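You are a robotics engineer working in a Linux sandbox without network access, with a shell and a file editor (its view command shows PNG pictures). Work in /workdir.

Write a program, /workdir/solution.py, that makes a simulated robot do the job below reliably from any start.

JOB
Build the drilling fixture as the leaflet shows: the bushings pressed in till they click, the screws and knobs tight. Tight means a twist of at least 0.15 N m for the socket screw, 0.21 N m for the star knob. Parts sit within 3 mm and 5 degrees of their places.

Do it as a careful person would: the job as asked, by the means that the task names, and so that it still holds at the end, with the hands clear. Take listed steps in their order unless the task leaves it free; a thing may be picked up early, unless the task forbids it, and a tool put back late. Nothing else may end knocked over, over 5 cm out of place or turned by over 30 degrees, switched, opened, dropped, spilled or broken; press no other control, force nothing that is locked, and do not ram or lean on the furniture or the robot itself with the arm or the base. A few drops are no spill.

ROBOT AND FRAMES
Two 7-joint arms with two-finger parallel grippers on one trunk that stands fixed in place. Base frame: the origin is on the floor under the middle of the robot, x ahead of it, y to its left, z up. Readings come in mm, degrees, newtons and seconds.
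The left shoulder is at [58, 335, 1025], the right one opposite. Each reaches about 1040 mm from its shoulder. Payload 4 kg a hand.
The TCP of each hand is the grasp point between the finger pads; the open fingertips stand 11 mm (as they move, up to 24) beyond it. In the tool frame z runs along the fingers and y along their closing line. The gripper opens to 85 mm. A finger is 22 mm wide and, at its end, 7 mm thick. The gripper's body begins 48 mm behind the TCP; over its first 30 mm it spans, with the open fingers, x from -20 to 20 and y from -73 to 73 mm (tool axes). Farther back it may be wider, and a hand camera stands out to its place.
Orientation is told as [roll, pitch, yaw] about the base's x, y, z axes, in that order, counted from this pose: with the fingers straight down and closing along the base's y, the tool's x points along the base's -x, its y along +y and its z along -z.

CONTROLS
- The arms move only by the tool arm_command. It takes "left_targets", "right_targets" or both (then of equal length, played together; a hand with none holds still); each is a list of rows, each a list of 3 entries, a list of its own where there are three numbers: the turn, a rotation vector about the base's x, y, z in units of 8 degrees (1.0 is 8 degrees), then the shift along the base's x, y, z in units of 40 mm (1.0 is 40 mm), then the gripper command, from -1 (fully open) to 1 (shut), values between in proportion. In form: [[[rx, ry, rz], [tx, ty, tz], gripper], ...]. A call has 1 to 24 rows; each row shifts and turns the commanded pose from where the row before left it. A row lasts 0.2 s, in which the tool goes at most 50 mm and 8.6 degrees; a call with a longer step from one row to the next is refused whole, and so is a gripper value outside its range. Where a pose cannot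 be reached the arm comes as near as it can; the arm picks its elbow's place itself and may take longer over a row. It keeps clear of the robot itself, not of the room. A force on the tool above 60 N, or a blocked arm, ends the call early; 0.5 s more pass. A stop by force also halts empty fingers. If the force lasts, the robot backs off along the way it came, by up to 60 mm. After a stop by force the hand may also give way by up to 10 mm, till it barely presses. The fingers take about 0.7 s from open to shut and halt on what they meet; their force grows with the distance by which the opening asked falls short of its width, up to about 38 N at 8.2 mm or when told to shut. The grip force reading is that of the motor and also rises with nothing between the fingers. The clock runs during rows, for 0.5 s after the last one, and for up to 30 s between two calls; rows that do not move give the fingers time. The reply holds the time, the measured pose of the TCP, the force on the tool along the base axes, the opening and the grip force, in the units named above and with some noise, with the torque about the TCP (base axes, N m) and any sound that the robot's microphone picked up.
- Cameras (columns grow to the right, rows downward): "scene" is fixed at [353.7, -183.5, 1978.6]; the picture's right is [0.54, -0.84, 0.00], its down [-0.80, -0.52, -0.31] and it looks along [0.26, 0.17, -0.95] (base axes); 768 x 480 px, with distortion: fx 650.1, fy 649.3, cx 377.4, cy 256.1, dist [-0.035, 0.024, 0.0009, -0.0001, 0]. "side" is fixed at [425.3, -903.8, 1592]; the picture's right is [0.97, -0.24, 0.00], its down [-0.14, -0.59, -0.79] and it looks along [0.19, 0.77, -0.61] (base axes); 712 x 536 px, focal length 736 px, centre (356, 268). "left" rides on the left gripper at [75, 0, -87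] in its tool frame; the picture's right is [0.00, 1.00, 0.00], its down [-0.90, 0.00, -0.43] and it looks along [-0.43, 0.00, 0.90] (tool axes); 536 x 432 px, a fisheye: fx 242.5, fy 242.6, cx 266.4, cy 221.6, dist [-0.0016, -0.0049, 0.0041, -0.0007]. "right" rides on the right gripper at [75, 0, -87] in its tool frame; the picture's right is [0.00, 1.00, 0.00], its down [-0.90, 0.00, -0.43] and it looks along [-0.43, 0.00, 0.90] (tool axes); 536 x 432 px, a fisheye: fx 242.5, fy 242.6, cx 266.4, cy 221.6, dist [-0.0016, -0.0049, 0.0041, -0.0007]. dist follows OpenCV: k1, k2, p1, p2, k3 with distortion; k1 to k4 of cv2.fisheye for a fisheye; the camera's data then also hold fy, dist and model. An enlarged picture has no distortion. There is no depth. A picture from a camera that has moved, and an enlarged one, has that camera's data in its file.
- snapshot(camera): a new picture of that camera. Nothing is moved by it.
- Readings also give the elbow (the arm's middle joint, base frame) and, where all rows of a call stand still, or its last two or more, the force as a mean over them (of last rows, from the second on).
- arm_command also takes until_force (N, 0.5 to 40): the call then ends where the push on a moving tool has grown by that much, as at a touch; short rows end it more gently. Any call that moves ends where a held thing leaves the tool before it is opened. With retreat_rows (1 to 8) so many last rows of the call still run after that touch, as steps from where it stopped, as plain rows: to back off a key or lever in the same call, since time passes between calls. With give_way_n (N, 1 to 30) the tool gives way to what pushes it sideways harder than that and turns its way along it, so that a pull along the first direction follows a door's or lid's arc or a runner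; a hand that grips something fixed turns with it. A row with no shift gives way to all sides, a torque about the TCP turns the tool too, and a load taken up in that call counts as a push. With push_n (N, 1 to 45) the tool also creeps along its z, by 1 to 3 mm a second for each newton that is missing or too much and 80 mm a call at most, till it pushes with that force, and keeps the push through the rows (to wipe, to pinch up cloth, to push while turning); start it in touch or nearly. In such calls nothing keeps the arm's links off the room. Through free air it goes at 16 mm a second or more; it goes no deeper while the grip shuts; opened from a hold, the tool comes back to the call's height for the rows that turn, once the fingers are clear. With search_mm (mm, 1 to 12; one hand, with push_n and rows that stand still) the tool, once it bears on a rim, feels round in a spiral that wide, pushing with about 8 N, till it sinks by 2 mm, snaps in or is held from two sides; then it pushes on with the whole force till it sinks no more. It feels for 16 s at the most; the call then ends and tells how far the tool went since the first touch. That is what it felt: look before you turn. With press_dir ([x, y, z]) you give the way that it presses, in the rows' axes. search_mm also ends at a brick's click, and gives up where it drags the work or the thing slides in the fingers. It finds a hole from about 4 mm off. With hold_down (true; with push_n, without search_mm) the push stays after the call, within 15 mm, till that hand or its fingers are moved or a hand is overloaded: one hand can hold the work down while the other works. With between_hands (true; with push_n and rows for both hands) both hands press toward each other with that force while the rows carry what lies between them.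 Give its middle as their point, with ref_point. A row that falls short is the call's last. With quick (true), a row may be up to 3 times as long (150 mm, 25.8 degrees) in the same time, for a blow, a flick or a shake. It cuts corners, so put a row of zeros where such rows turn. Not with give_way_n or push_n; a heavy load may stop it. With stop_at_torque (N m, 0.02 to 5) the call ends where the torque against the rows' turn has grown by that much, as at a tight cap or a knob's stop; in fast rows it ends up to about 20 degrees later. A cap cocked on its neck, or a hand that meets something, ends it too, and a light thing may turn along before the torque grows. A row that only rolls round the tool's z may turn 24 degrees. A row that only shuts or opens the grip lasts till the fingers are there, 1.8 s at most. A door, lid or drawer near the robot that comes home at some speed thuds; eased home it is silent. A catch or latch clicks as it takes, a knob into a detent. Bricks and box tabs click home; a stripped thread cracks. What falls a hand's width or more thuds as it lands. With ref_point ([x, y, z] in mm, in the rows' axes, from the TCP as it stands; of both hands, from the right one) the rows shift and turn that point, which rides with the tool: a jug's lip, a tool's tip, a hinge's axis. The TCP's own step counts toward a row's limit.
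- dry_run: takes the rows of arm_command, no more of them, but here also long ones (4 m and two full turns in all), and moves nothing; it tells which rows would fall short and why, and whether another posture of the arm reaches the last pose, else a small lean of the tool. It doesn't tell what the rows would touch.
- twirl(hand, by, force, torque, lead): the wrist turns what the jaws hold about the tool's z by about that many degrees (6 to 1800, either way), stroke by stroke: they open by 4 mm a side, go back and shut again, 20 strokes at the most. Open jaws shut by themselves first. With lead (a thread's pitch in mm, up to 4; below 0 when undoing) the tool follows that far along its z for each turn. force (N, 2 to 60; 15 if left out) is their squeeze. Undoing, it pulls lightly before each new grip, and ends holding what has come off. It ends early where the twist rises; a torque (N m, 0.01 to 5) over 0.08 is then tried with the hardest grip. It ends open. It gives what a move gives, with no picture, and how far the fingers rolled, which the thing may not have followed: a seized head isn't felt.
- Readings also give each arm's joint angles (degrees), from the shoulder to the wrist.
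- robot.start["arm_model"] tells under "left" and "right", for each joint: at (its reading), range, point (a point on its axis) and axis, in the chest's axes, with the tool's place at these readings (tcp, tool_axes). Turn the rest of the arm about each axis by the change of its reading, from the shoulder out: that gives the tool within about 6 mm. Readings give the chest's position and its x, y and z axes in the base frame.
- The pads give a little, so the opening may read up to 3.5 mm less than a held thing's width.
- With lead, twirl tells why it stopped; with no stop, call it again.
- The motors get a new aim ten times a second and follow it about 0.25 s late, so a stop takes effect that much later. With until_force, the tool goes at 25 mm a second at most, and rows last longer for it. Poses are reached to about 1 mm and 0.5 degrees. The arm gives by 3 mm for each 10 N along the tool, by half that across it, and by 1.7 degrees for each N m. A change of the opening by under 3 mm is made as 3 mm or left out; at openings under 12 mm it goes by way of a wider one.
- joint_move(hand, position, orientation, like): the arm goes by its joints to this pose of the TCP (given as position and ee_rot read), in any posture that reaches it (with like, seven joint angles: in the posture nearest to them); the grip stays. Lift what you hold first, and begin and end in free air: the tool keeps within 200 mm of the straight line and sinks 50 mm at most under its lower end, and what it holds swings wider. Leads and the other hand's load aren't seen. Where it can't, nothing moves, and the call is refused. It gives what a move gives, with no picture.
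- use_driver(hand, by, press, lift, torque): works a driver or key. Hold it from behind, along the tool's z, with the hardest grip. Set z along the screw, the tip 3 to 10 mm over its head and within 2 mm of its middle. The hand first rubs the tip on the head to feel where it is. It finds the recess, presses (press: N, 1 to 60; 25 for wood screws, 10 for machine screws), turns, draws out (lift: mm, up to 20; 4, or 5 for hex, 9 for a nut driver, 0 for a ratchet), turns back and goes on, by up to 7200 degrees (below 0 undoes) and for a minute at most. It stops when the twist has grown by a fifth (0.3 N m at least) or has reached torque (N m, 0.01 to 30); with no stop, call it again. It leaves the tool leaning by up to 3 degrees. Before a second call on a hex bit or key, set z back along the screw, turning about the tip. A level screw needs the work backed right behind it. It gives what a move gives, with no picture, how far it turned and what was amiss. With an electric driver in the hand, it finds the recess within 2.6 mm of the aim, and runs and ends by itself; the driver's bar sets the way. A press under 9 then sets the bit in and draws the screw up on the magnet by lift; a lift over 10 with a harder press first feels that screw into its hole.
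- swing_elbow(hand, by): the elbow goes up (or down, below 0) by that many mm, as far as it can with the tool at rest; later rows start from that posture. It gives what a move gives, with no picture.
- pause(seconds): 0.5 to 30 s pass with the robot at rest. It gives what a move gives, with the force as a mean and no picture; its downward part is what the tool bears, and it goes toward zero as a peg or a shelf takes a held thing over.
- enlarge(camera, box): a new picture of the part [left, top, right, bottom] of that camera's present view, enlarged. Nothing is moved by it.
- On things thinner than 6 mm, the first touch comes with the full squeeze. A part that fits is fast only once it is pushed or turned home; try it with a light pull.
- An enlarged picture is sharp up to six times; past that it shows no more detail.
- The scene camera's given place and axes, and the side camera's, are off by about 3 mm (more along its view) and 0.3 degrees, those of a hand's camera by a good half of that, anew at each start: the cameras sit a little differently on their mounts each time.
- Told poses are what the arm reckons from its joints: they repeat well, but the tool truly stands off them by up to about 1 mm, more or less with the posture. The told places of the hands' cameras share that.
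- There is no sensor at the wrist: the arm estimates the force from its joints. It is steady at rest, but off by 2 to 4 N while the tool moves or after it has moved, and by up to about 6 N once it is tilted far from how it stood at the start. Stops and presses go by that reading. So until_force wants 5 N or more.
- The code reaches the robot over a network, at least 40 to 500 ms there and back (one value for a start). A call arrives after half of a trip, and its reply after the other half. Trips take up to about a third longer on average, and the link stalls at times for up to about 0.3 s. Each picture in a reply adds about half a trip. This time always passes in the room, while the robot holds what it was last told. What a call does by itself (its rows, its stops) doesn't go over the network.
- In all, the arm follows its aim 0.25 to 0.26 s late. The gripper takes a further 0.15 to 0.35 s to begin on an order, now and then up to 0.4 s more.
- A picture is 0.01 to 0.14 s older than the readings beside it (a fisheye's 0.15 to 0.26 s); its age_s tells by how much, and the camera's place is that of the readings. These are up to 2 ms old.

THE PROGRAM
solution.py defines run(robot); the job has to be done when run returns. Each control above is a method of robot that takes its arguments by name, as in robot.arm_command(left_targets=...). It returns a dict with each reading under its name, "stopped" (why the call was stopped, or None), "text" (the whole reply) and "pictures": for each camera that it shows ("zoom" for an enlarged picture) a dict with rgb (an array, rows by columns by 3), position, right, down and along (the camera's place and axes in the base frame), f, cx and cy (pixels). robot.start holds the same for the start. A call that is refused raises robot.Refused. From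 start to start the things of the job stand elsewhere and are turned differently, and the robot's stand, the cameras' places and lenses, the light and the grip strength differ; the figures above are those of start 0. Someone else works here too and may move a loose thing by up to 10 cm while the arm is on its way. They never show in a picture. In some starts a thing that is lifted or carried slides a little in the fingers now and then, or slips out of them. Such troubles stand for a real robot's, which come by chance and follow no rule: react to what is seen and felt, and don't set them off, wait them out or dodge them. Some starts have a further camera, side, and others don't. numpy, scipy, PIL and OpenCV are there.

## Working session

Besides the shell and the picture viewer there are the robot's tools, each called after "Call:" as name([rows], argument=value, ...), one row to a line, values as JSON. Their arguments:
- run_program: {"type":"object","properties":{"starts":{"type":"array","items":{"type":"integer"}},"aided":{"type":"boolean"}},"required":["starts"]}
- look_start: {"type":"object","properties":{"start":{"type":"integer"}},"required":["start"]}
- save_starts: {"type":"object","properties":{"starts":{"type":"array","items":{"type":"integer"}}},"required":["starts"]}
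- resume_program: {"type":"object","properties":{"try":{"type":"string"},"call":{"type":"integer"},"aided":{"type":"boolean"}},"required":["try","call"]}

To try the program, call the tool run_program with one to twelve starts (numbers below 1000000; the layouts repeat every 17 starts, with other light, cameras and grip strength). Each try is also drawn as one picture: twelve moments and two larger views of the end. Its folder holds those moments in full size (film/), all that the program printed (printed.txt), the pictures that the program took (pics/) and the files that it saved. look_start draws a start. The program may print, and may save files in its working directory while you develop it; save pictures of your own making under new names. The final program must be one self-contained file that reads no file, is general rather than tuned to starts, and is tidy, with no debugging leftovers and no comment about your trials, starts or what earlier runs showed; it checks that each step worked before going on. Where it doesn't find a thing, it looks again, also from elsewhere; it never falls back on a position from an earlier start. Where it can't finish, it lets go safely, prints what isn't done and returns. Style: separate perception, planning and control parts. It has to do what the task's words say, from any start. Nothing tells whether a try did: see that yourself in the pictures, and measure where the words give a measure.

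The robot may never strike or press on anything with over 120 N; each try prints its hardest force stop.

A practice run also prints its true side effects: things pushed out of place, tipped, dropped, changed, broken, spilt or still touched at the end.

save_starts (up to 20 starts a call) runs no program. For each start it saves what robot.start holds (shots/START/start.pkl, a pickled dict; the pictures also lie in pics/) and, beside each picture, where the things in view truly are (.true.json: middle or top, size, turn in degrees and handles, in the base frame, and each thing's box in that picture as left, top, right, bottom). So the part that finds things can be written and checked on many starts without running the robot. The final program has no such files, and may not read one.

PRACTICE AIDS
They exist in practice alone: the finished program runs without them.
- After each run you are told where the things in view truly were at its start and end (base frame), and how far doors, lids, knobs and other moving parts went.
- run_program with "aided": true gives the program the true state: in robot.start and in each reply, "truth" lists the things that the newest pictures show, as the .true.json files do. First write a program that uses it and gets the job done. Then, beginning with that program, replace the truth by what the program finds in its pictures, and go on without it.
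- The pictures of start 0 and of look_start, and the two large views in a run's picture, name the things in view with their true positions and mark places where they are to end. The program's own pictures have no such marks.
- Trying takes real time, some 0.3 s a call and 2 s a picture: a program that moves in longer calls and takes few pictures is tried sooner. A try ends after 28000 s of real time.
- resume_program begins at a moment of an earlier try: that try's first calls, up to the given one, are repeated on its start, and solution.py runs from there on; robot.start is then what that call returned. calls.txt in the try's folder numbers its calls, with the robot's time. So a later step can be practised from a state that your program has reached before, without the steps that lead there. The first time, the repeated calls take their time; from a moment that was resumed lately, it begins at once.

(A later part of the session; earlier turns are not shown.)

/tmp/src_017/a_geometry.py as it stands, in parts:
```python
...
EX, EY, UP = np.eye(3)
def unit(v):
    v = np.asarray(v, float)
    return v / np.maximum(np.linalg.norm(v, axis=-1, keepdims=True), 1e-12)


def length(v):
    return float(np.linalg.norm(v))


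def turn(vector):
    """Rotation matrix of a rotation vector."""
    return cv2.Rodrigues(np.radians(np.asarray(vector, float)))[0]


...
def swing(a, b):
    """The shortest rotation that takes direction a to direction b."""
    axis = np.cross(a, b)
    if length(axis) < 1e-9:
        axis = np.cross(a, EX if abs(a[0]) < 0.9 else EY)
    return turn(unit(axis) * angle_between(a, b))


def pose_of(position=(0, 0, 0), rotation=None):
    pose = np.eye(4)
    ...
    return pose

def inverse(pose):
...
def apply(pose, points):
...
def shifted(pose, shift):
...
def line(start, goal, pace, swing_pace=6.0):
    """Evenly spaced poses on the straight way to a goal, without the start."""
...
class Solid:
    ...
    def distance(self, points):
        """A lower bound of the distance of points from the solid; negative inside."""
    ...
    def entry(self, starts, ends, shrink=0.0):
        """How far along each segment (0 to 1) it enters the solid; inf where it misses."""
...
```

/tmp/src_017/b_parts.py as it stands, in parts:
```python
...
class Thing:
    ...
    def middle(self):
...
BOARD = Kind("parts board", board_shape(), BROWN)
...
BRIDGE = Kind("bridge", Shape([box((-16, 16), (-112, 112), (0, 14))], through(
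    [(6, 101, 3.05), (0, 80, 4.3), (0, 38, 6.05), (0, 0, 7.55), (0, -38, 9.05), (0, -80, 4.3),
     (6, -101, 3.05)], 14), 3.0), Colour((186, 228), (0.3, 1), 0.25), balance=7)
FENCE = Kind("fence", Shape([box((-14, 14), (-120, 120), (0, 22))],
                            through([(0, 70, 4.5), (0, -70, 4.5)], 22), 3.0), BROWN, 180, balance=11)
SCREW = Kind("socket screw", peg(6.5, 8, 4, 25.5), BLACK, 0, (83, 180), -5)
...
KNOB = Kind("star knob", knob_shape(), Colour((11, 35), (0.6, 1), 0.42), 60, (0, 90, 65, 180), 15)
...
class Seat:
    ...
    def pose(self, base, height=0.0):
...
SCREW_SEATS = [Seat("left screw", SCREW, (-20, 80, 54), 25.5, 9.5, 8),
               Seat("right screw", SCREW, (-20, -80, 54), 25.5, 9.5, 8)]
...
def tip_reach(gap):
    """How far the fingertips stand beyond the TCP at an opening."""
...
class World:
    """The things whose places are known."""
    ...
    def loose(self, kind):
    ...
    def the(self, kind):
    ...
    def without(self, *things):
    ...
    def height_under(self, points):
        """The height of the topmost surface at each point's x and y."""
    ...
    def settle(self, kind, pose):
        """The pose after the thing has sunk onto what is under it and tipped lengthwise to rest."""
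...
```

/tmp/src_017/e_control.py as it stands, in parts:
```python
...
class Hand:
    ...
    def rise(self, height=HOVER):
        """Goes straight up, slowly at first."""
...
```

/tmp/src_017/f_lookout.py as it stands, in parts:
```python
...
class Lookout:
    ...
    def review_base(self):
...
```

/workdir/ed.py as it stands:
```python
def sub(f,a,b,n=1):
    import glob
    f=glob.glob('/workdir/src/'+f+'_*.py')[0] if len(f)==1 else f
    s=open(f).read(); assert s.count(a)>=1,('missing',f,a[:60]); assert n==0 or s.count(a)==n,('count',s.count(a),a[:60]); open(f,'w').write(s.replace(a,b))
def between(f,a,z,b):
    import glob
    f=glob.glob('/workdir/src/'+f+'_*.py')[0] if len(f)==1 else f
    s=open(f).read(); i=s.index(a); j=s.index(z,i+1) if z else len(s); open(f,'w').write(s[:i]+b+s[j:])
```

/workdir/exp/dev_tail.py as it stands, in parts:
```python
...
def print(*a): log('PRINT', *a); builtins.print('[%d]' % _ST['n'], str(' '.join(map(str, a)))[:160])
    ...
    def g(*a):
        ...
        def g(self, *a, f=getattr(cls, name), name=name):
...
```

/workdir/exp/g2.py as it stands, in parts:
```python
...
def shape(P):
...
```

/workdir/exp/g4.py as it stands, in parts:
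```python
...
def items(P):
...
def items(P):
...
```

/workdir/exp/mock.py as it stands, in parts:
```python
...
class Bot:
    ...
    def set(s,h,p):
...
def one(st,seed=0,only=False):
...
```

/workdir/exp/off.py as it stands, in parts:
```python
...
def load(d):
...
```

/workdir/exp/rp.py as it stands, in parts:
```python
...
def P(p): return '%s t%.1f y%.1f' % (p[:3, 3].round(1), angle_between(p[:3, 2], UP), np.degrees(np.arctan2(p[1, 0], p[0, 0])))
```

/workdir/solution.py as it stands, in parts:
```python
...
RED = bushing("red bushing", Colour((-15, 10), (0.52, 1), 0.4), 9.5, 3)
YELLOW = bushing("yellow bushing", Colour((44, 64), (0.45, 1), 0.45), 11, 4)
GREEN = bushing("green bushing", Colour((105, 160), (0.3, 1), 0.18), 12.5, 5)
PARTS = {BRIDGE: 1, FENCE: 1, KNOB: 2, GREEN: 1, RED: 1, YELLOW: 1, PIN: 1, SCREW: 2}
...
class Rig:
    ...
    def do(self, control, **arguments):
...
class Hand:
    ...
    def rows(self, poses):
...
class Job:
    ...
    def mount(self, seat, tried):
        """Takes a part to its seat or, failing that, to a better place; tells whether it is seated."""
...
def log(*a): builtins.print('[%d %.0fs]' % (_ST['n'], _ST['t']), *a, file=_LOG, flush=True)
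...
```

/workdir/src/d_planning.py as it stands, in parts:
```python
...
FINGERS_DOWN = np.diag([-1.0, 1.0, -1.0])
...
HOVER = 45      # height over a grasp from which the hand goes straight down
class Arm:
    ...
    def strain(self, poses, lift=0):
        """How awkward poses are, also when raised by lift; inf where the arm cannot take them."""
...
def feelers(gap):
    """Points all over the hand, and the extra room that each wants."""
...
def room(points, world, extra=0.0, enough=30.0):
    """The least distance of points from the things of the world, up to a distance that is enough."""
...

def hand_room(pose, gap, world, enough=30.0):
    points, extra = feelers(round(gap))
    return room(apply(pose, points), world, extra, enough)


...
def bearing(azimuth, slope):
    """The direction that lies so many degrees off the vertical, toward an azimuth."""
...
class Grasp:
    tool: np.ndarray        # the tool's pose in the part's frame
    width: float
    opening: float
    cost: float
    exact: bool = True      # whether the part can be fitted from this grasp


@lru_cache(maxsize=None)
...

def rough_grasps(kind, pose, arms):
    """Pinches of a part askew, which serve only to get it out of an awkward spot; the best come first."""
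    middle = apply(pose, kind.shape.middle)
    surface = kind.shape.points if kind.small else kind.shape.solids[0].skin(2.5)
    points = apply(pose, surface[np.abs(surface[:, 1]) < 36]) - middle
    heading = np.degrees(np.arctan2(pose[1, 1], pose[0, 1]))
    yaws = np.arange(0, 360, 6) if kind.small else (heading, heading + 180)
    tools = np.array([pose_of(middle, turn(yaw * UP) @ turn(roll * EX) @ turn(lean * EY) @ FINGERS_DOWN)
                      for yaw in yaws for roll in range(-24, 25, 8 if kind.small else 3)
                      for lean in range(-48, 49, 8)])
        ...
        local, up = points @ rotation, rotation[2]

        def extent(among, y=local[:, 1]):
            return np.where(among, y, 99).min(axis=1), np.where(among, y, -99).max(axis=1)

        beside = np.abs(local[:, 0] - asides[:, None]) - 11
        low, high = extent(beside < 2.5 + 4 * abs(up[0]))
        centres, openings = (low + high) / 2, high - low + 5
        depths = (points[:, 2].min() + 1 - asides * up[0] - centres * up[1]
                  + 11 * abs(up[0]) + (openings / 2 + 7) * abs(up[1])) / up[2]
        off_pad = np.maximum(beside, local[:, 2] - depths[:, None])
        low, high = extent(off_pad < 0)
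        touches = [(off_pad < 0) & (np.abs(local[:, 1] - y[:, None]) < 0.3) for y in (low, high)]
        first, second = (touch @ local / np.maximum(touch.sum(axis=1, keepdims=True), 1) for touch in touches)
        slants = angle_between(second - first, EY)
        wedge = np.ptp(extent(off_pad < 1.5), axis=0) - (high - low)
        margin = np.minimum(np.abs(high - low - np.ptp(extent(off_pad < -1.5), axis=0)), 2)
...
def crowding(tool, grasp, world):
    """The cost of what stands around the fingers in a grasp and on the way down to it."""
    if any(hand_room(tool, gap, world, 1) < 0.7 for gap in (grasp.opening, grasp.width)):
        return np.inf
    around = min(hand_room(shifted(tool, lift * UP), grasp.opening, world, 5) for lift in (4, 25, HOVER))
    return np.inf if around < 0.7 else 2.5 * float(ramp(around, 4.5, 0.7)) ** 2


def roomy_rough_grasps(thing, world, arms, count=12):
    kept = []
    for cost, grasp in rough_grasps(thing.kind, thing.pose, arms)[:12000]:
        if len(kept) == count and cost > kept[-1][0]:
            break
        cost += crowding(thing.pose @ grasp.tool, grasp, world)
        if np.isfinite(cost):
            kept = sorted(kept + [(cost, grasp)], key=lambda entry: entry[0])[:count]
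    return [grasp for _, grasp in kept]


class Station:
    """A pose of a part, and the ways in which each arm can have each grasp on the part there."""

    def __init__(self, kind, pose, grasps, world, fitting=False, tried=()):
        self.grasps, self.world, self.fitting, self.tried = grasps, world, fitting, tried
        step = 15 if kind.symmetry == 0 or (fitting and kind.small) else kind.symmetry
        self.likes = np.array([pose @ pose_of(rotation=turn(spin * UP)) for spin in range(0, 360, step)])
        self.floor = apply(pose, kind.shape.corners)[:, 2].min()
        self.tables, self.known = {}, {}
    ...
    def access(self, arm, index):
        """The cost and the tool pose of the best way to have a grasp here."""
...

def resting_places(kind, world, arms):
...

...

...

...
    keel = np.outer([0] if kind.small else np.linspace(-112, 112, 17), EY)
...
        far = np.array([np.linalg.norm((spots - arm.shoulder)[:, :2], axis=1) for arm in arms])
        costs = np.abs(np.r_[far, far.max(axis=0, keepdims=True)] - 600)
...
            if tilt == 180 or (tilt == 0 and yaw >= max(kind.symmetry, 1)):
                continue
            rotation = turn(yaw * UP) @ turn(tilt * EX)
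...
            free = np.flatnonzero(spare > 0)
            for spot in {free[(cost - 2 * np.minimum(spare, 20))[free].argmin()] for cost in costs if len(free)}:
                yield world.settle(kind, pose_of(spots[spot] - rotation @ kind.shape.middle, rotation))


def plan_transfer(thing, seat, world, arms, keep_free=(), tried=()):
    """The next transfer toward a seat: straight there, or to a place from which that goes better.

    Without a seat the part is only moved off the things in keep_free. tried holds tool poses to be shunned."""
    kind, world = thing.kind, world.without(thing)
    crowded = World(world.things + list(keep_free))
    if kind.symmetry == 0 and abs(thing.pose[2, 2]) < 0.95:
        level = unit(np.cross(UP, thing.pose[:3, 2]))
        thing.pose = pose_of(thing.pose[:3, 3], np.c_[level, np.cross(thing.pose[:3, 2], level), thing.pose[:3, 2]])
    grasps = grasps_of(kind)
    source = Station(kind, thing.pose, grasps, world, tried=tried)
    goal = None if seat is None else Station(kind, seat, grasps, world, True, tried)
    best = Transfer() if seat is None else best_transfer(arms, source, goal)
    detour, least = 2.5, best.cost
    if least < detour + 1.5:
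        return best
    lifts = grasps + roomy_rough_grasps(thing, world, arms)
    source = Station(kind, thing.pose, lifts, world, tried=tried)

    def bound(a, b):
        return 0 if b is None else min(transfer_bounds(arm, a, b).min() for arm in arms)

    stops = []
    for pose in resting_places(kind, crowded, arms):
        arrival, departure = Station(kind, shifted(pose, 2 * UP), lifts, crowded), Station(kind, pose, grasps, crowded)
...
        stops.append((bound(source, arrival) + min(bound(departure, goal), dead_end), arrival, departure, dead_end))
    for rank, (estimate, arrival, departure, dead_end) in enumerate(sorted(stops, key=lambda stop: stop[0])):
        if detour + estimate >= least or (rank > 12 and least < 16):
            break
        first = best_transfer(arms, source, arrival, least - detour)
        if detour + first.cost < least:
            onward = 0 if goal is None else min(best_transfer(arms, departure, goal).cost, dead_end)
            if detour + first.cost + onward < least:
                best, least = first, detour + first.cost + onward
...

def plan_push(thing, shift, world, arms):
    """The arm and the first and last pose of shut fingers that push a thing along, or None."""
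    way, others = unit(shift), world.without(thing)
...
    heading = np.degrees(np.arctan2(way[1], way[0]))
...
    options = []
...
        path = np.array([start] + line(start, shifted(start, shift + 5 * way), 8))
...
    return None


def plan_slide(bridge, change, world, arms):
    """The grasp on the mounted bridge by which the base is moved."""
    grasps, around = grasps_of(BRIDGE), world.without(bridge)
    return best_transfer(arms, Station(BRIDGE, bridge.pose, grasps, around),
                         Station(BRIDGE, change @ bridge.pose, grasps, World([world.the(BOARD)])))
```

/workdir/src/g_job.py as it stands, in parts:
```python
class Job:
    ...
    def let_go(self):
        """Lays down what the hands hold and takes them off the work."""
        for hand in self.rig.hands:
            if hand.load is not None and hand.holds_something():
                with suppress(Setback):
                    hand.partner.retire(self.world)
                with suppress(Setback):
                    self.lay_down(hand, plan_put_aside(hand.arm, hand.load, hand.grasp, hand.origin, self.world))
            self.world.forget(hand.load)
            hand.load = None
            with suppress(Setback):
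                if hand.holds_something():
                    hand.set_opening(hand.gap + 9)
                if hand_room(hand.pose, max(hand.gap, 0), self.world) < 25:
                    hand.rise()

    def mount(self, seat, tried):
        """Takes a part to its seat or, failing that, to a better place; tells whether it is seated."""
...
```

View /workdir/pics/a.png

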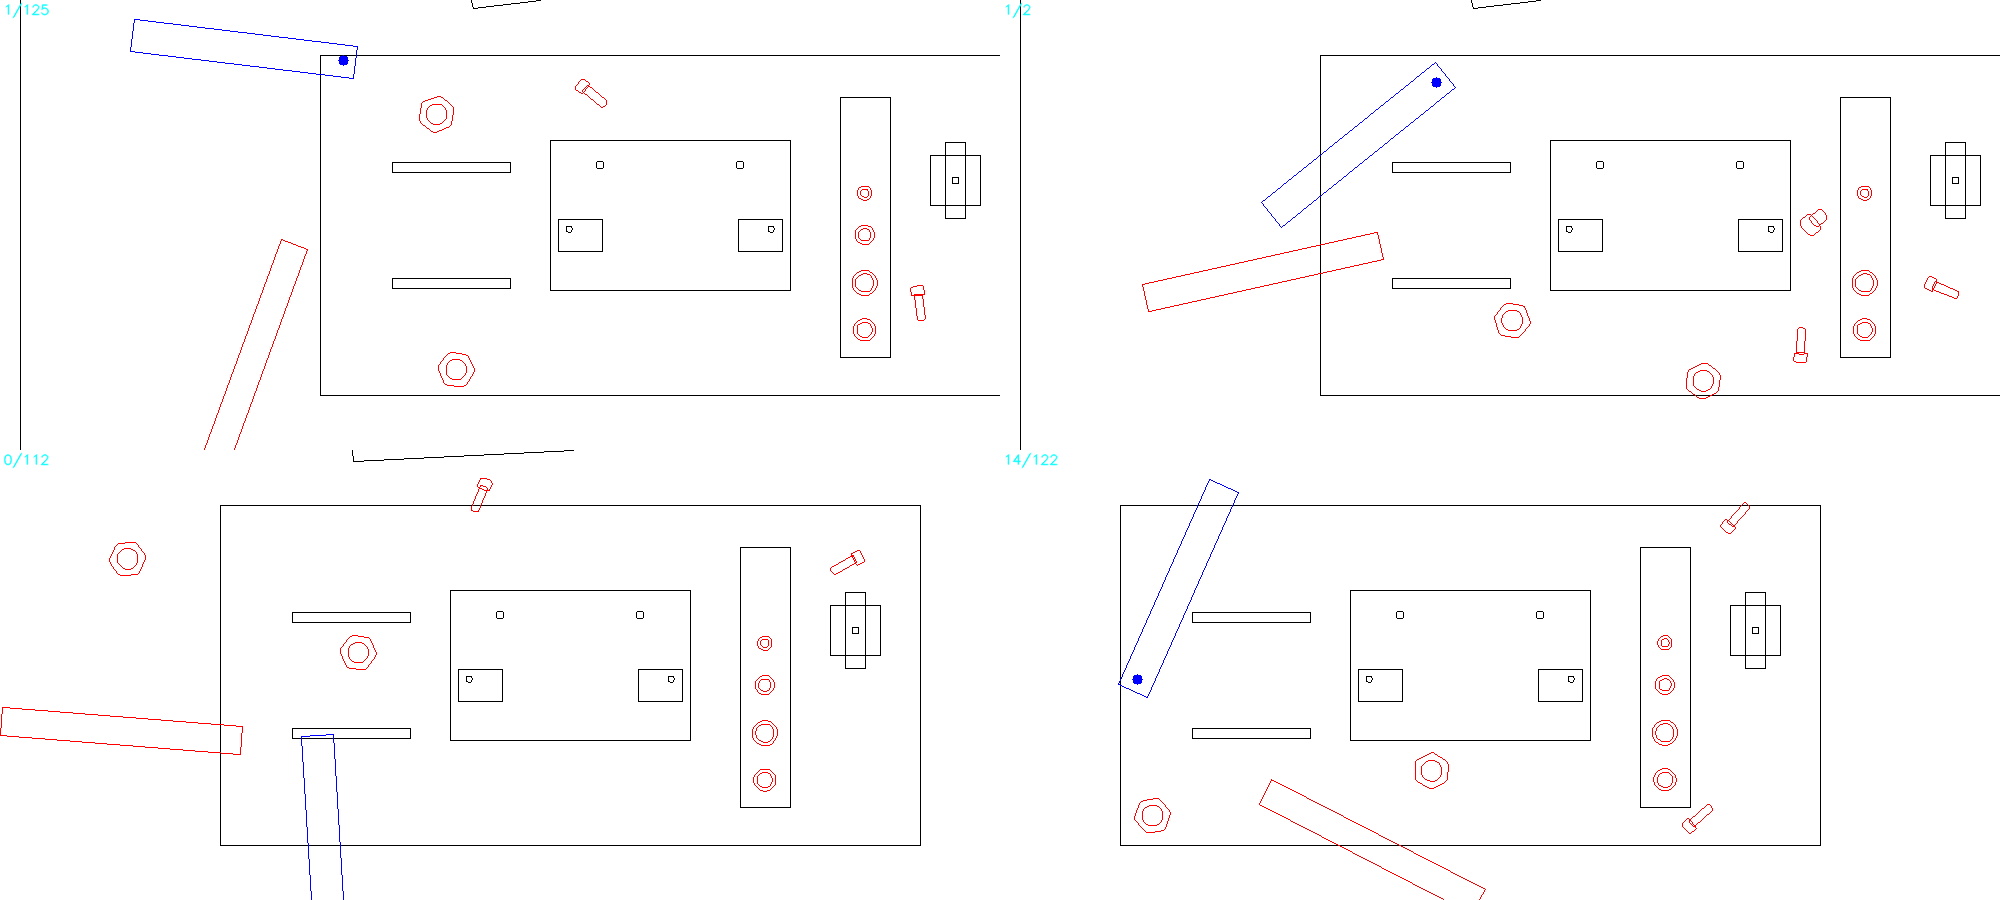

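View /workdir/runs/017_start30/film.png

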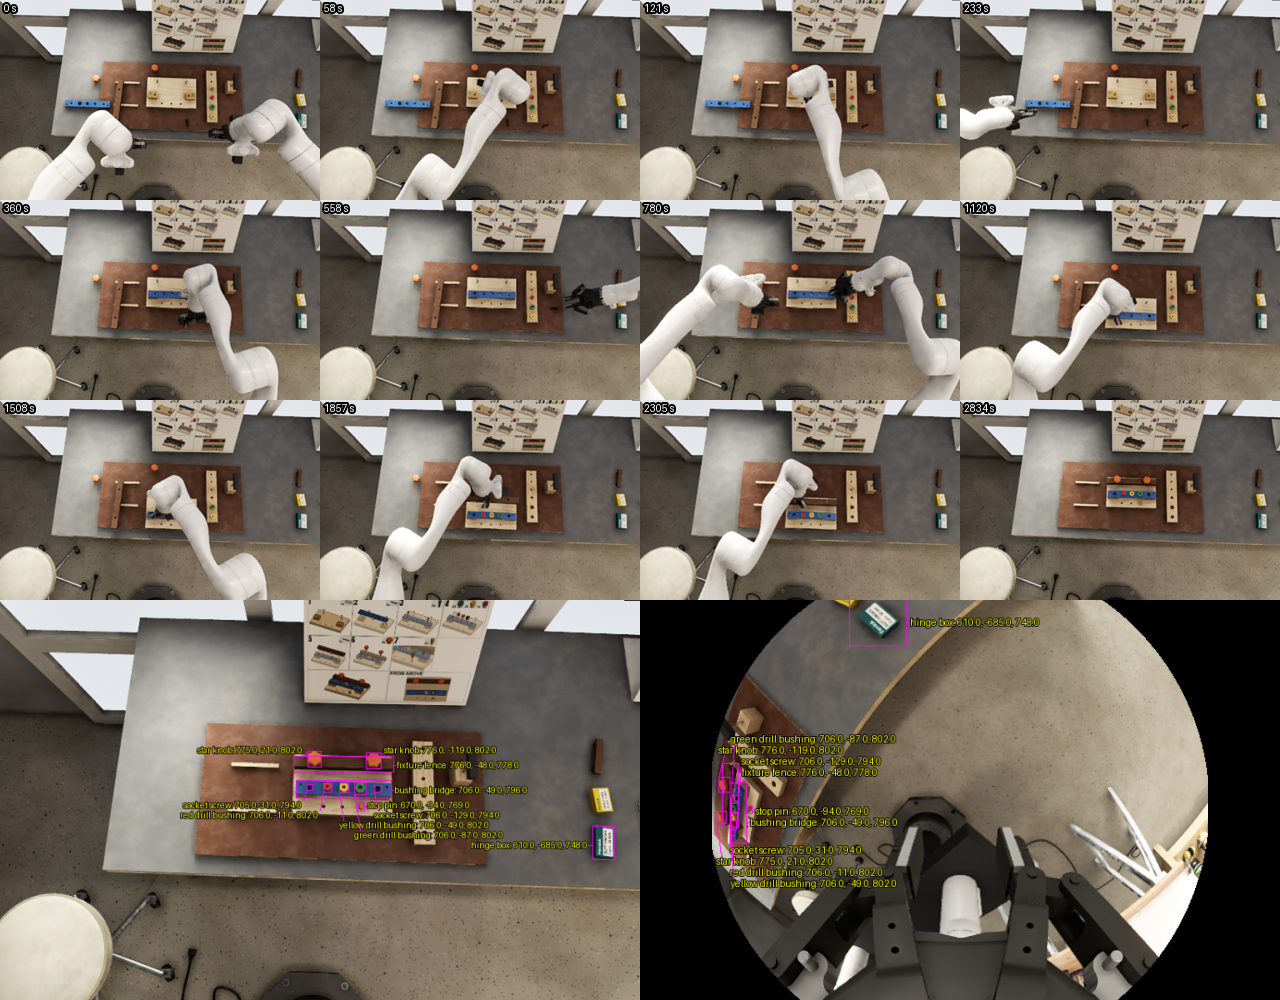

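```bash
cd /workdir; export OMP_NUM_THREADS=1; cat > /tmp/e6.py <<'E'
from ed import *
between('d','def resting_places(','def plan_transfer(','''def resting_places(kind, world, arms):
    """Poses in which a part could be laid down, a few handy spots for each way of lying.

    Small parts go on the board; long ones also on its two rests or on the bench beside it."""

    def grid(x, y, z, step=10):
        axes = np.arange(x[0], x[1] + 1, step), np.arange(y[0], y[1] + 1, step), z
        return apply(world.the(BOARD).pose, np.stack(np.meshgrid(*axes), axis=-1).reshape(-1, 3))

    ground = grid((-280, 280), (-460, 620), 0, 6)
    heights = world.height_under(ground)
    keel = np.outer([0] if kind.small else np.linspace(-112, 112, 17), EY)
    areas = [grid((-125, 125), (-305, 305), 0), grid((-20, 20), (190, 250), 7), grid((-100, 130), (390, 470), -9)]
    for spots in areas[:1] if kind.small else areas:
        taken = cKDTree(ground[heights > spots[0, 2] + 2, :2])
        far = np.array([np.linalg.norm((spots - arm.shoulder)[:, :2], axis=1) for arm in arms])
        costs = np.abs(np.r_[far, far.max(axis=0, keepdims=True)] - 600)
        for tilt, yaw in itertools.product(kind.tilts, (90, 270) if spots is areas[1] else range(0, 360, 30)):
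            if tilt == 180 or (tilt == 0 and yaw >= max(kind.symmetry, 1)):
                continue
            rotation = turn(yaw * UP) @ turn(tilt * EX)
            spare = taken.query((spots[:, None] + keel @ rotation.T)[..., :2])[0].min(axis=1) - (44 if kind.small else 33)
            free = np.flatnonzero(spare > 0)
            for spot in {free[(cost - 2 * np.minimum(spare, 20))[free].argmin()] for cost in costs if len(free)}:
                yield world.settle(kind, pose_of(spots[spot] - rotation @ kind.shape.middle, rotation))


''')
sub('d','''        dead_end = 20 - 5 * pose[2, 2]
''','''        dead_end = 20 - 5 * pose[2, 2] + (3 - 3 * pose[1, 1]) * (kind.symmetry == 360)
''')
between('d','def plan_push(','def plan_slide(','''def plan_push(thing, shift, world, arms):
    """The arm and the first and last pose of shut fingers that push a thing along, or None."""
    way, others = unit(shift), world.without(thing)
    floor = thing.middle[2] - min(thing.kind.shape.size[2], np.ptp(apply(thing.pose, thing.kind.shape.corners)[:, 2])) / 2
    heading = np.degrees(np.arctan2(way[1], way[0]))
    leans = [UP] + [bearing(heading + aside, slope) for aside in range(0, 360, 15) for slope in range(5, 56, 5)]
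    options = []
    for lean, yaw in itertools.product(leans, range(0, 360, 90)):
        rotation = swing(UP, lean) @ turn((heading + yaw) * UP) @ FINGERS_DOWN
        options.append(pose_of(thing.middle + tip_reach(0) * lean, rotation))
    options = np.array(options)
    strains = np.array([arm.strain(options, HOVER) for arm in arms]) + np.abs(options[:, :3, 2] @ np.cross(UP, way))
    for _, which, index in sorted((strains[a, i], a, i) for a, i in np.argwhere(np.isfinite(strains))):
        start = shifted(options[index], (floor + 3.5 - apply(options[index], feelers(0)[0])[:, 2].min()) * UP)
        while (spare := hand_room(start, 0, World([thing]), 5)) < 4.5:
            start = shifted(start, (spare - 5) * way)
        path = np.array([start] + line(start, shifted(start, shift + 5 * way), 8))
        if np.isfinite(arms[which].strain(path, HOVER)).all() and all(hand_room(p, 0, others, 3) > 2 for p in path):
            return arms[which], path[0], path[-1]
    return None


''')
E
PYTHONPATH=. python3 /tmp/e6.py;  V=1 timeout 570 python3 exp/mock.py 1/125 1/2 11 0/112 14/122 2>&1 | cut -c1-120 | grep -vE "fit [0-9]+s" | awk '/^==/{n=0} n++<14'
```

```text
== 1/125 picks 14 rows 2913 67s
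   bridge [891. 276. 753.] NONE
   push base [-70.  -0.  -0.] True
   push bridge [-99.  12.   0.] True
Setback: the fingers cannot get at the bridge.
   bridge [791. 287. 752.] l ROUGH1.9 c3.0 l9/11 w33 [685. 320. 742.] 1s
   socket screw [846. -72. 755.] r c2.1 l36/35 w13 [610.  24. 757.] 6s
   socket screw [ 637. -399.  755.] r ROUGH1.2 c1.5 l8/8 w13 [614.  23. 757.] 12s
== 1/2 picks 14 rows 2911 98s
   bridge [795. 161. 756.] l c0.8 l10/10 w32 [695.  80. 758.] 1s
   socket screw [ 595. -281.  755.] r c0.2 l5/5 w13 [590. -74. 757.] 8s
   star knob [ 559. -184.  762.] r c0.3 l10/10 w31 [ 650. -435.  751.] 7s
   red bushing [ 718. -295.  758.] r c2.4 l14/14 w19 [590.  84. 760.] 14s
== 11/0 picks 14 rows 2847 46s
   bridge [ 867. -137.  756.] NONE
   socket screw [ 620. -198.  755.] r c0.5 l5/5 w13 [ 653. -451.  758.] 0s
   push base [-70.  -0.  -0.] True
   push bridge [-96.   2.  -0.] True
Setback: the fingers cannot get at the bridge.
   socket screw [ 604. -419.  755.] r c0.4 l4/5 w13 [ 586. -463.  758.] 0s
   socket screw [ 661. -455.  755.] r c0.4 l5/5 w13 [ 656. -443.  758.] 0s
== 0/112 picks 10 rows 1330 269s
   socket screw [895.  40. 750.] l c3.9 l36/55 w13 [590.  36. 757.] 3s
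   socket screw [ 827. -327.  755.] NONE
   push socket screw [-12.   0.   0.] False
   push socket screw [-14.  -8.   0.] False
   push socket screw [-21.  12.   0.] False
   push socket screw [-14. -24.   0.] False
   push socket screw [-14.  24.   0.] False
   push socket screw [ -0. -28.   0.] False
   push socket screw [ 0. 20.  0.] False
   push socket screw [14. 24.  0.] False
   push socket screw [ 14. -24.   0.] False
   push socket screw [ 24. -14.   0.] False
   push socket screw [24. 14.  0.] False
== 14/122 picks 19 rows 3443 221s
   socket screw [ 572. -179.  755.] r ROUGH1.4 c1.5 l0/0 w35 [ 642. -231.  757.] 10s
   socket screw [ 873. -217.  755.] NONE
   push socket screw [-28.   0.   0.] False
   push socket screw [-24. -14.   0.] False
   push socket screw [-24.  14.   0.] False
   push socket screw [-14. -24.   0.] False
   push socket screw [-8. 14.  0.] False
   push socket screw [ -0. -28.   0.] False
   push socket screw [ 0. 28.  0.] False
   push socket screw [14. 24.  0.] False
   push socket screw [ 14. -24.   0.] False
   push socket screw [ 24. -14.   0.] False
   push socket screw [24. 14.  0.] False
```

```bash
cd /workdir; export OMP_NUM_THREADS=1; cat > /tmp/q7.py <<'E'
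__name__='x';exec(open('/workdir/exp/mock.py').read())
import builtins
for a,b,at in((0,112,(827,-327,755)),(14,122,(873,-217,755))):
    j=one(a,b,True);w=j.world;t=min(w.loose(SCREW),key=lambda t:length(t.middle-at));o=w.without(t)
    for arm in j.rig.arms:
      for slope in range(10,61,10):
        row=[]
        for az in range(90,271,15):
            best=None
            for yaw in range(0,360,30):
                l=bearing(az,slope);p=pose_of(t.middle+24*l,swing(UP,l)@turn(yaw*UP)@FINGERS_DOWN)
                p=shifted(p,(752.5-apply(p,feelers(0)[0])[:,2].min())*UP)
                if np.isfinite(arm.strain(p,HOVER)):
                    pts,ex=feelers(0);k=ex>1
                    r=room(apply(p,pts[k]),o,ex[k]);best=r if best is None else max(best,r)
            row.append('   .' if best is None else '%4.0f'%best)
        if set(row)!={'   .'}: builtins.print(a,arm.name[0],slope,''.join(row))
E
python3 /tmp/q7.py
```

```text
0 r 10    .   .   .   .   . -16 -16 -16 -16   .   .   .   .
0 r 20    .   . -10 -16 -16 -17 -15 -16 -15 -16 -16   .   .
0 r 30    .   .  -5 -10 -16 -15 -16 -16 -16 -14 -11   .   .
0 r 40    .   .  -7 -12   .   .   .   . -15 -15  -9   .   .
0 r 50    .   .  -6   .   .   .   .   .   . -14  -9   .   .
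0 r 60    .   .  -9   .   .   .   .   .   .  -8  -7   .   .
14 r 20    .   .   .   .   .  -6  -9 -11  -9   .   .   .   .
14 r 30    .   .   .   .  -7 -11 -17 -15 -13  -9   .   .   .
14 r 40    .   .   .  -9 -12 -16   . -13 -15 -11  -2   .   .
14 r 50    .   .   . -11   .   .   .   .   .  -9  -5   .   .
14 r 60    .   .   .   .   .   .   .   .   .   .  -6   .   .
```

```bash
cd /workdir; export OMP_NUM_THREADS=1; cat > /tmp/q8.py <<'E'
__name__='x';exec(open('/workdir/exp/mock.py').read())
import builtins
ex=float(sys.argv[1]);f0=feelers
@lru_cache(None)
def feelers(g):
    p,e=f0(g);p=p.copy();p[:,1]=np.clip(p[:,1],-68,68) if ex<9 else p[:,1]
    return p,np.minimum(e,ex)
j=one(0,0,True);w=World([t for t in j.world.things if t.kind not in(SCREW,KNOB,BRIDGE,FENCE)]);B=w.the(BOARD).pose
for x in (180,155,130,105):
    row=[]
    for y in (-245,-265,-285):
        s=''
        for yaw in (0,45,90,135):
            rot=turn(yaw*UP)@turn(83*EX);t=Thing(SCREW,w.settle(SCREW,pose_of(apply(B,(x,y,0))-rot@SCREW.shape.middle,rot)))
            ok=any(np.isfinite(crowding(t.pose@g.tool,g,w)) for _,g in rough_grasps(SCREW,t.pose,j.rig.arms)[:12000:2])
            s+='o' if ok else '.'
        row.append(s)
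    builtins.print(ex,x,*row,flush=True)
E
(timeout 560 python3 /tmp/q8.py 9 > /tmp/o9.txt &) ; timeout 560 python3 /tmp/q8.py 2; sleep 20; cat /tmp/o9.txt
```

```text
2.0 180 oooo oooo oooo
2.0 155 oooo oooo oooo
2.0 130 oooo oooo oooo
2.0 105 oooo oooo oo.o
9.0 180 oooo oooo oooo
9.0 155 oooo oooo .ooo
9.0 130 oooo o.oo ....
```

```bash
cd /workdir; export OMP_NUM_THREADS=1; cat > /tmp/e7.py <<'E'
from ed import *
sub('d','''def hand_room(pose, gap, world, enough=30.0):
    points, extra = feelers(round(gap))
    return room(apply(pose, points), world, extra, enough)''','''def hand_room(pose, gap, world, enough=30.0, caution=1.0):
    points, extra = feelers(round(gap))
    return room(apply(pose, points), world, caution * extra, enough)''')
sub('d','''    exact: bool = True      # whether the part can be fitted from this grasp
''','''    exact: bool = True      # whether the part can be fitted from this grasp
    caution: float = 1.0    # the share of the hand's usual extra room that is kept
''')
sub('d','''    if any(hand_room(tool, gap, world, 1) < 0.7 for gap in (grasp.opening, grasp.width)):
        return np.inf
    around = min(hand_room(shifted(tool, lift * UP), grasp.opening, world, 5) for lift in (4, 25, HOVER))''','''    if any(hand_room(tool, gap, world, 1, grasp.caution) < 0.7 for gap in (grasp.opening, grasp.width)):
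        return np.inf
    around = min(hand_room(shifted(tool, lift * UP), grasp.opening, world, 5, grasp.caution) for lift in (4, 25, HOVER))''')
between('d','def roomy_rough_grasps(','class Station','''def roomy_rough_grasps(thing, world, arms, caution, count=12):
    kept = []
    for cost, grasp in rough_grasps(thing.kind, thing.pose, arms)[:12000]:
        if len(kept) == count and cost > kept[-1][0]:
            break
        grasp.caution = caution
        cost += crowding(thing.pose @ grasp.tool, grasp, world)
        if np.isfinite(cost):
            kept = sorted(kept + [(cost, grasp)], key=lambda entry: entry[0])[:count]
    return [grasp for _, grasp in kept]


''')
sub('d','lifts = grasps + roomy_rough_grasps(thing, world, arms)','lifts = grasps + (roomy_rough_grasps(thing, world, arms, 1) or roomy_rough_grasps(thing, world, arms, 0.2))')
sub('d','''        if np.isfinite(arms[which].strain(path, HOVER)).all() and all(hand_room(p, 0, others, 3) > 2 for p in path):''','''        if (np.isfinite(arms[which].strain(path, HOVER)).all()
                and all(hand_room(shifted(p, lift * UP), 0, others, 3) > 2 for p in path for lift in (0, 25, HOVER))):''')
sub('g','''        hand.rise()
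        if twists[-2] < thread.tight:''','''        hand.rise()
        self.lookout.review_base()
        if twists[-2] < thread.tight:''')
E
PYTHONPATH=. python3 /tmp/e7.py;  V=1 timeout 570 python3 exp/mock.py 0/112 14/122 0/1 5/6 2>&1 | cut -c1-120 | grep -vE "fit [0-9]+s" | awk '/^==/{n=0} n++<14'
```

```text
== 0/112 picks 10 rows 1330 406s
   socket screw [895.  40. 750.] l c3.9 l36/55 w13 [590.  36. 757.] 3s
   socket screw [ 827. -327.  755.] NONE
   push socket screw [-12.   0.   0.] False
   push socket screw [-14.  -8.   0.] False
   push socket screw [-21.  12.   0.] False
   push socket screw [-14. -24.   0.] False
   push socket screw [-14.  24.   0.] False
   push socket screw [ -0. -28.   0.] False
   push socket screw [ 0. 20.  0.] False
   push socket screw [14. 24.  0.] False
   push socket screw [ 14. -24.   0.] False
   push socket screw [ 24. -14.   0.] False
   push socket screw [24. 14.  0.] False
== 14/122 picks 19 rows 3443 244s
   socket screw [ 572. -179.  755.] r ROUGH1.4 c1.5 l0/0 w35 [ 642. -231.  757.] 10s
   socket screw [ 873. -217.  755.] NONE
   push socket screw [-28.   0.   0.] False
   push socket screw [-24. -14.   0.] False
   push socket screw [-24.  14.   0.] False
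   push socket screw [-14. -24.   0.] False
   push socket screw [-8. 14.  0.] False
   push socket screw [ -0. -28.   0.] False
   push socket screw [ 0. 28.  0.] False
   push socket screw [14. 24.  0.] False
   push socket screw [ 14. -24.   0.] False
   push socket screw [ 24. -14.   0.] False
   push socket screw [24. 14.  0.] False
== 0/1 picks 16 rows 3140 119s
   socket screw [855. -17. 755.] l ROUGH1.7 c2.6 l32/4 w34 [590.  54. 757.] 6s
   yellow bushing [ 627. -206.  761.] NONE
   push yellow bushing [-28.   0.   0.] True
Setback: the fingers cannot get at the yellow bushing.
   yellow bushing [ 599. -206.  762.] NONE
   push yellow bushing [-28.   0.   0.] True
Setback: the fingers cannot get at the yellow bushing.
   yellow bushing [ 571. -206.  761.] NONE
   push yellow bushing [-24. -14.   0.] True
Setback: the fingers cannot get at the yellow bushing.
   yellow bushing [ 547. -220.  761.] NONE
   push yellow bushing [ -0. -28.   0.] True
Setback: the fingers cannot get at the yellow bushing.
== 5/6 picks 16 rows 3174 136s
   socket screw [ 527. -154.  746.] r ROUGH1.4 c1.7 l0/0 w35 [590.   4. 757.] 9s
   socket screw [ 565. -265.  755.] r ROUGH1.4 c1.6 l8/7 w35 [ 656. -363.  757.] 10s
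   stop pin [ 695. -289.  765.] NONE
   push stop pin [-28.   0.   0.] True
Setback: the fingers cannot get at the stop pin.
   stop pin [ 667. -289.  765.] NONE
   push stop pin [-28.   0.   0.] True
Setback: the fingers cannot get at the stop pin.
   stop pin [ 639. -288.  765.] NONE
   push stop pin [-28.   0.   0.] True
Setback: the fingers cannot get at the stop pin.
   stop pin [ 611. -288.  765.] r ROUGH1.7 c5.2 l33/57 w14 [ 660. -338.  758.] 7s
```

```bash
cd /workdir; export OMP_NUM_THREADS=1; cat > /tmp/e8.py <<'E'
from ed import *
sub('d','if tilt == 180 or (tilt == 0 and yaw >= max(kind.symmetry, 1)):','if tilt % 180 == 0 and yaw >= max(kind.symmetry, 1):')
E
PYTHONPATH=. python3 /tmp/e8.py; cat > /tmp/q9.py <<'E'
__name__='x';exec(open('/workdir/exp/mock.py').read())
import builtins
for a,b,at in((0,112,(827,-327,755)),(14,122,(873,-217,755))):
    j=one(a,b,True);w=j.world;t=min(w.loose(SCREW),key=lambda t:length(t.middle-at));o=w.without(t)
    G=rough_grasps(SCREW,t.pose,j.rig.arms);res=[]
    for k,(c,g) in enumerate(G):
        res.append((hand_room(t.pose@g.tool,g.opening,o,1,0.2),k))
    res.sort(reverse=True);builtins.print(len(G),[(round(r,1),k) for r,k in res[:6]])
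    for r,k in res[:3]:
        g=G[k][1];tool=t.pose@g.tool;pts,ex=feelers(round(g.opening))
        d=np.array([min(s.distance(apply(inverse(o.the(BOARD).pose)@tool,p[None]))[0] for s in BOARD.shape.solids) for p in pts])-.2*ex
        builtins.print(' ',P(tool),pts[d.argmin()].round(),d.min().round(1),[round(hand_room(shifted(tool,l*UP),g.opening,o,5,.2),1) for l in(4,25,45)])
E
python3 /tmp/q9.py; cat /tmp/o9.txt
```

```text
5889 [(np.float64(0.7), 4272), (np.float64(-0.3), 3695), (np.float64(-0.3), 4076), (np.float64(-0.6), 3989), (np.float64(-0.6), 3918), (np.float64(-1.1), 3766)]
  [ 836.  -348.6  780.5] t154.8 y-15.3 [-25. -38. -85.] 0.7 [np.float64(0.7), 5, 5]
  [ 825.3 -347.9  780.5] t151.4 y-53.3 [-52.  -6. -85.] -0.3 [np.float64(0.2), 5, 5]
  [ 826.1 -349.3  780.5] t151.4 y-53.3 [-52.  -6. -85.] -0.3 [np.float64(1.3), 5, 5]
3881 [(1, 3853), (1, 3826), (1, 3751), (1, 3746), (1, 3744), (1, 3691)]
  [ 876.5 -216.9  778.8] t147.1 y-143.0 [ 20.  60. -85.] 2.4 [np.float64(2.4), np.float64(2.4), 5]
  [ 872.5 -220.2  777. ] t131.5 y-146.8 [ -7.  60. -85.] 1.3 [np.float64(1.3), np.float64(-4.7), np.float64(-5.0)]
  [ 874.4 -218.7  778.1] t139.3 y-144.7 [ 12.  38. -99.] 1.7 [np.float64(1.7), np.float64(-3.8), np.float64(1.7)]
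9.0 180 oooo oooo oooo
9.0 155 oooo oooo .ooo
9.0 130 oooo o.oo ....
9.0 105 o.o. o.oo ....
```

```bash
cd /workdir; export OMP_NUM_THREADS=1; cat > /tmp/q9.py <<'E'
__name__='x';exec(open('/workdir/exp/mock.py').read())
import builtins
for a,b,at in((14,122,(873,-217,755)),):
    j=one(a,b,True);w=j.world;t=min(w.loose(SCREW),key=lambda t:length(t.middle-at));o=w.without(t)
    builtins.print(P(t.pose),apply(t.pose,SCREW.shape.points)[:,2].min())
    for c in (1,.2):
        G=roomy_rough_grasps(t,o,j.rig.arms,c);builtins.print(c,len(G))
        if G:
            s=Station(SCREW,t.pose,G,o);builtins.print([round(s.access(j.rig.arms[1],i)[0],1) for i in range(len(G))])
    builtins.print(plan_transfer(t,SCREW_SEATS[1].pose(j.base,9.5),w,j.rig.arms).cost)
E
python3 /tmp/q9.py; V=1 timeout 500 python3 exp/mock.py 14/122 2>&1 | grep -v "push.*False" | cut -c1-120 | head -24
```

```text
[ 866.  -210.4  755.4] t84.5 y-131.2 749.0000000000001
1 0
0.2 12
[np.float64(1.9), np.float64(1.9), np.float64(1.6), np.float64(1.4), np.float64(1.6), np.float64(1.4), inf, np.float64(1.4), np.float64(1.7), np.float64(1.4), np.float64(1.2), inf]
4.898521797041969
== 14/122 picks 19 rows 3443 220s
   socket screw [ 572. -179.  755.] r ROUGH1.4 c1.5 l0/0 w35 [ 642. -231.  757.] 9s
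   socket screw [ 873. -217.  755.] NONE
Setback: the socket screw cannot be pushed along.
   socket screw [ 874. -216.  755.] NONE
Setback: the socket screw cannot be pushed along.
   socket screw [ 874. -217.  754.] NONE
Setback: the socket screw cannot be pushed along.
   socket screw [ 874. -217.  754.] NONE
Setback: the socket screw cannot be pushed along.
   socket screw [ 874. -217.  754.] NONE
Setback: the socket screw cannot be pushed along.
   socket screw [ 874. -217.  754.] r ROUGH4.3 c8.5 l35/38 w8 [590. -54. 757.] 11s
   socket screw [590. -45. 755.] r c3.4 l44/40 w13 fit 0s
   socket screw [ 650. -234.  755.] r c4.6 l24/60 w13 fit 5s
   fence [543. 147. 760.] l c0.3 l0/0 w28 [695. 290. 758.] 1s
   star knob [619.  88. 762.] l c0.0 l0/0 w31 [710. 355. 751.] 7s
```

```bash
cd /workdir; export OMP_NUM_THREADS=1; cat > /tmp/e9.py <<'E'
from ed import *
between('d','def roomy_rough_grasps(','class Station','''def roomy_rough_grasps(thing, world, arms, count=12):
    """The best rough grasps that have room; failing those, higher ones and ones with little room to spare."""
    kept = []
    for clearance, caution in ((1, 1), (3, 1), (1.5, 0.15), (3.5, 0.15)):
        for cost, grasp in rough_grasps(thing.kind, thing.pose, arms, clearance)[:12000]:
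            if len(kept) == count and cost > kept[-1][0]:
                break
            grasp.caution = caution
            cost += crowding(thing.pose @ grasp.tool, grasp, world)
            if np.isfinite(cost):
                kept = sorted(kept + [(cost, grasp)], key=lambda entry: entry[0])[:count]
        if len(kept) > 2:
            break
    return [grasp for _, grasp in kept]


''')
sub('d','lifts = grasps + (roomy_rough_grasps(thing, world, arms, 1) or roomy_rough_grasps(thing, world, arms, 0.2))','lifts = grasps + roomy_rough_grasps(thing, world, arms)')
sub('d','''def rough_grasps(kind, pose, arms):
    """Pinches of a part askew, which serve only to get it out of an awkward spot; the best come first."""''','''def rough_grasps(kind, pose, arms, clearance):
    """Pinches of a part askew, which serve only to get it out of an awkward spot; the best come first.

    The fingertips stay by a clearance above the part's lowest point."""''')
sub('d','depths = (points[:, 2].min() + 1 - asides','depths = (points[:, 2].min() + clearance - asides')
E
PYTHONPATH=. python3 /tmp/e9.py;  V=1 timeout 570 python3 exp/mock.py 0/112 14/122 0/1 2>&1 | cut -c1-120 | grep -vE "fit [0-9]+s|push.*False" | awk '/^==/{n=0} n++<8'
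```

```text
== 0/112 picks 10 rows 1330 452s
   socket screw [895.  40. 750.] l c3.9 l36/55 w13 [590.  36. 757.] 3s
   socket screw [ 827. -327.  755.] NONE
Setback: the socket screw cannot be pushed along.
   socket screw [ 827. -328.  755.] NONE
Setback: the socket screw cannot be pushed along.
   socket screw [ 828. -327.  755.] NONE
Setback: the socket screw cannot be pushed along.
== 14/122 picks 14 rows 2975 101s
   socket screw [ 572. -179.  755.] r ROUGH1.4 c1.5 l0/0 w35 [ 642. -231.  757.] 9s
   socket screw [ 873. -217.  755.] r ROUGH1.7 c4.7 l29/34 w14 [590. -54. 757.] 17s
   fence [543. 148. 760.] l c0.3 l0/0 w28 [695. 290. 758.] 1s
   star knob [619.  88. 762.] l c0.0 l0/0 w31 [700. 355. 751.] 6s
== 0/1 picks 13 rows 2879 72s
   socket screw [855. -17. 755.] l ROUGH1.7 c2.6 l32/4 w34 [590.  54. 757.] 5s
   yellow bushing [ 627. -206.  761.] r c0.6 l1/0 w22 [ 600. -355.  762.] 10s
   yellow bushing [ 600. -355.  761.] r c4.9 l60/30 w22 [ 600. -356.  762.] 8s
```

```bash
cd /workdir; export OMP_NUM_THREADS=1; cat build.sh; cat > /tmp/e10.py <<'E'
from ed import *
sub('d','''        if (np.isfinite(arms[which].strain(path, HOVER)).all()
                and all(hand_room(shifted(p, lift * UP), 0, others, 3) > 2 for p in path for lift in (0, 25, HOVER))):''','''        rooms = (hand_room(shifted(pose, lift * UP), 0, others, 3, 0.15) for pose in path for lift in (0, 25, HOVER))
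        if np.isfinite(arms[which].strain(path, HOVER)).all() and all(spare > 1.5 for spare in rooms):''')
E
PYTHONPATH=. python3 /tmp/e10.py
cat > exp/drops.py <<'E'

# ---- practice only: let go of carried parts now and then, to exercise the recovery ----
_DR = {'left': {}, 'rng': None}
_fo = Hand.follow
def _fo2(self, poses, **o):
    if _DR['rng'] is None:
        g = _DR['rng'] = np.random.default_rng(int(abs(self.rig.overhead.mount[:3, 3]).sum() * 10))
        _DR['left'] = {k: 16 + g.exponential(130) for k in PARTS if g.random() < (.35 if k in (SCREW, RED, YELLOW, GREEN) else .55)}
        log('DROPS', {k.name: round(v) for k, v in _DR['left'].items()})
    k = None if self.load is None else self.load.kind
    if k in _DR['left'] and not o and self.opening == 0:
        for i, (a, b) in enumerate(zip([self.pose] + poses, poses)):
            _DR['left'][k] -= length((a - b)[:3, 3])
            if _DR['left'][k] < 0:
                del _DR['left'][k]; _fo(self, poses[:i + 1])
                for self.opening in (self.gap + 9, 0): self.rig.do('arm_command', **self.rows([self.pose]))
                print('INJECT', k.name, self.load.middle.round())
                return _fo(self, [self.pose])
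    return _fo(self, poses, **o)
Hand.follow = _fo2
E
bash build.sh dev exp/drops.py; tail -30 solution.py | head -12
A="0/112"; k=140; for r in 1 2 3; do for l in 0 1 2 3 4 5 7 8 9 10 14 15; do A="$A $l/$k"; k=$((k+1)); done; done; (J=1 nice -n 15 python3 exp/mock.py $A > /tmp/mock3.txt 2>&1 &)
```

```text
#!/bin/bash
# ./build.sh -> final; ./build.sh dev [extra files] -> with the logging wrapper
cd /workdir; cat src/[a-z]_*.py > solution.py
if [ "$1" = dev ]; then shift; cat exp/dev_tail.py "$@" >> solution.py; fi
python3 -m py_compile solution.py && wc -l solution.py; python3 -m pyflakes solution.py 2>/dev/null
2262 solution.py
        return step()
    return _pe0(self, step2, *a)
Job.persist = _pe1
_trace(Lookout, 'calibrate', 'review', 'search', 'measure', 'confirm', 'measure_load', 'seated', 'inspect')
_run = run
def run(robot):
    t = time.time()
    try: _run(robot)
    except Exception: print('CRASH'); log(traceback.format_exc()); builtins.print(traceback.format_exc()[-700:])
    pickle.dump(_REC, open('rec.pkl', 'wb')); print('real %.0f cpu %.0f sim %.0f MB %d' % (time.time() - t, time.process_time(), _ST['t'], __import__('resource').getrusage(0).ru_maxrss / 1000))

# ---- practice only: let go of carried parts now and then, to exercise the recovery ----
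```

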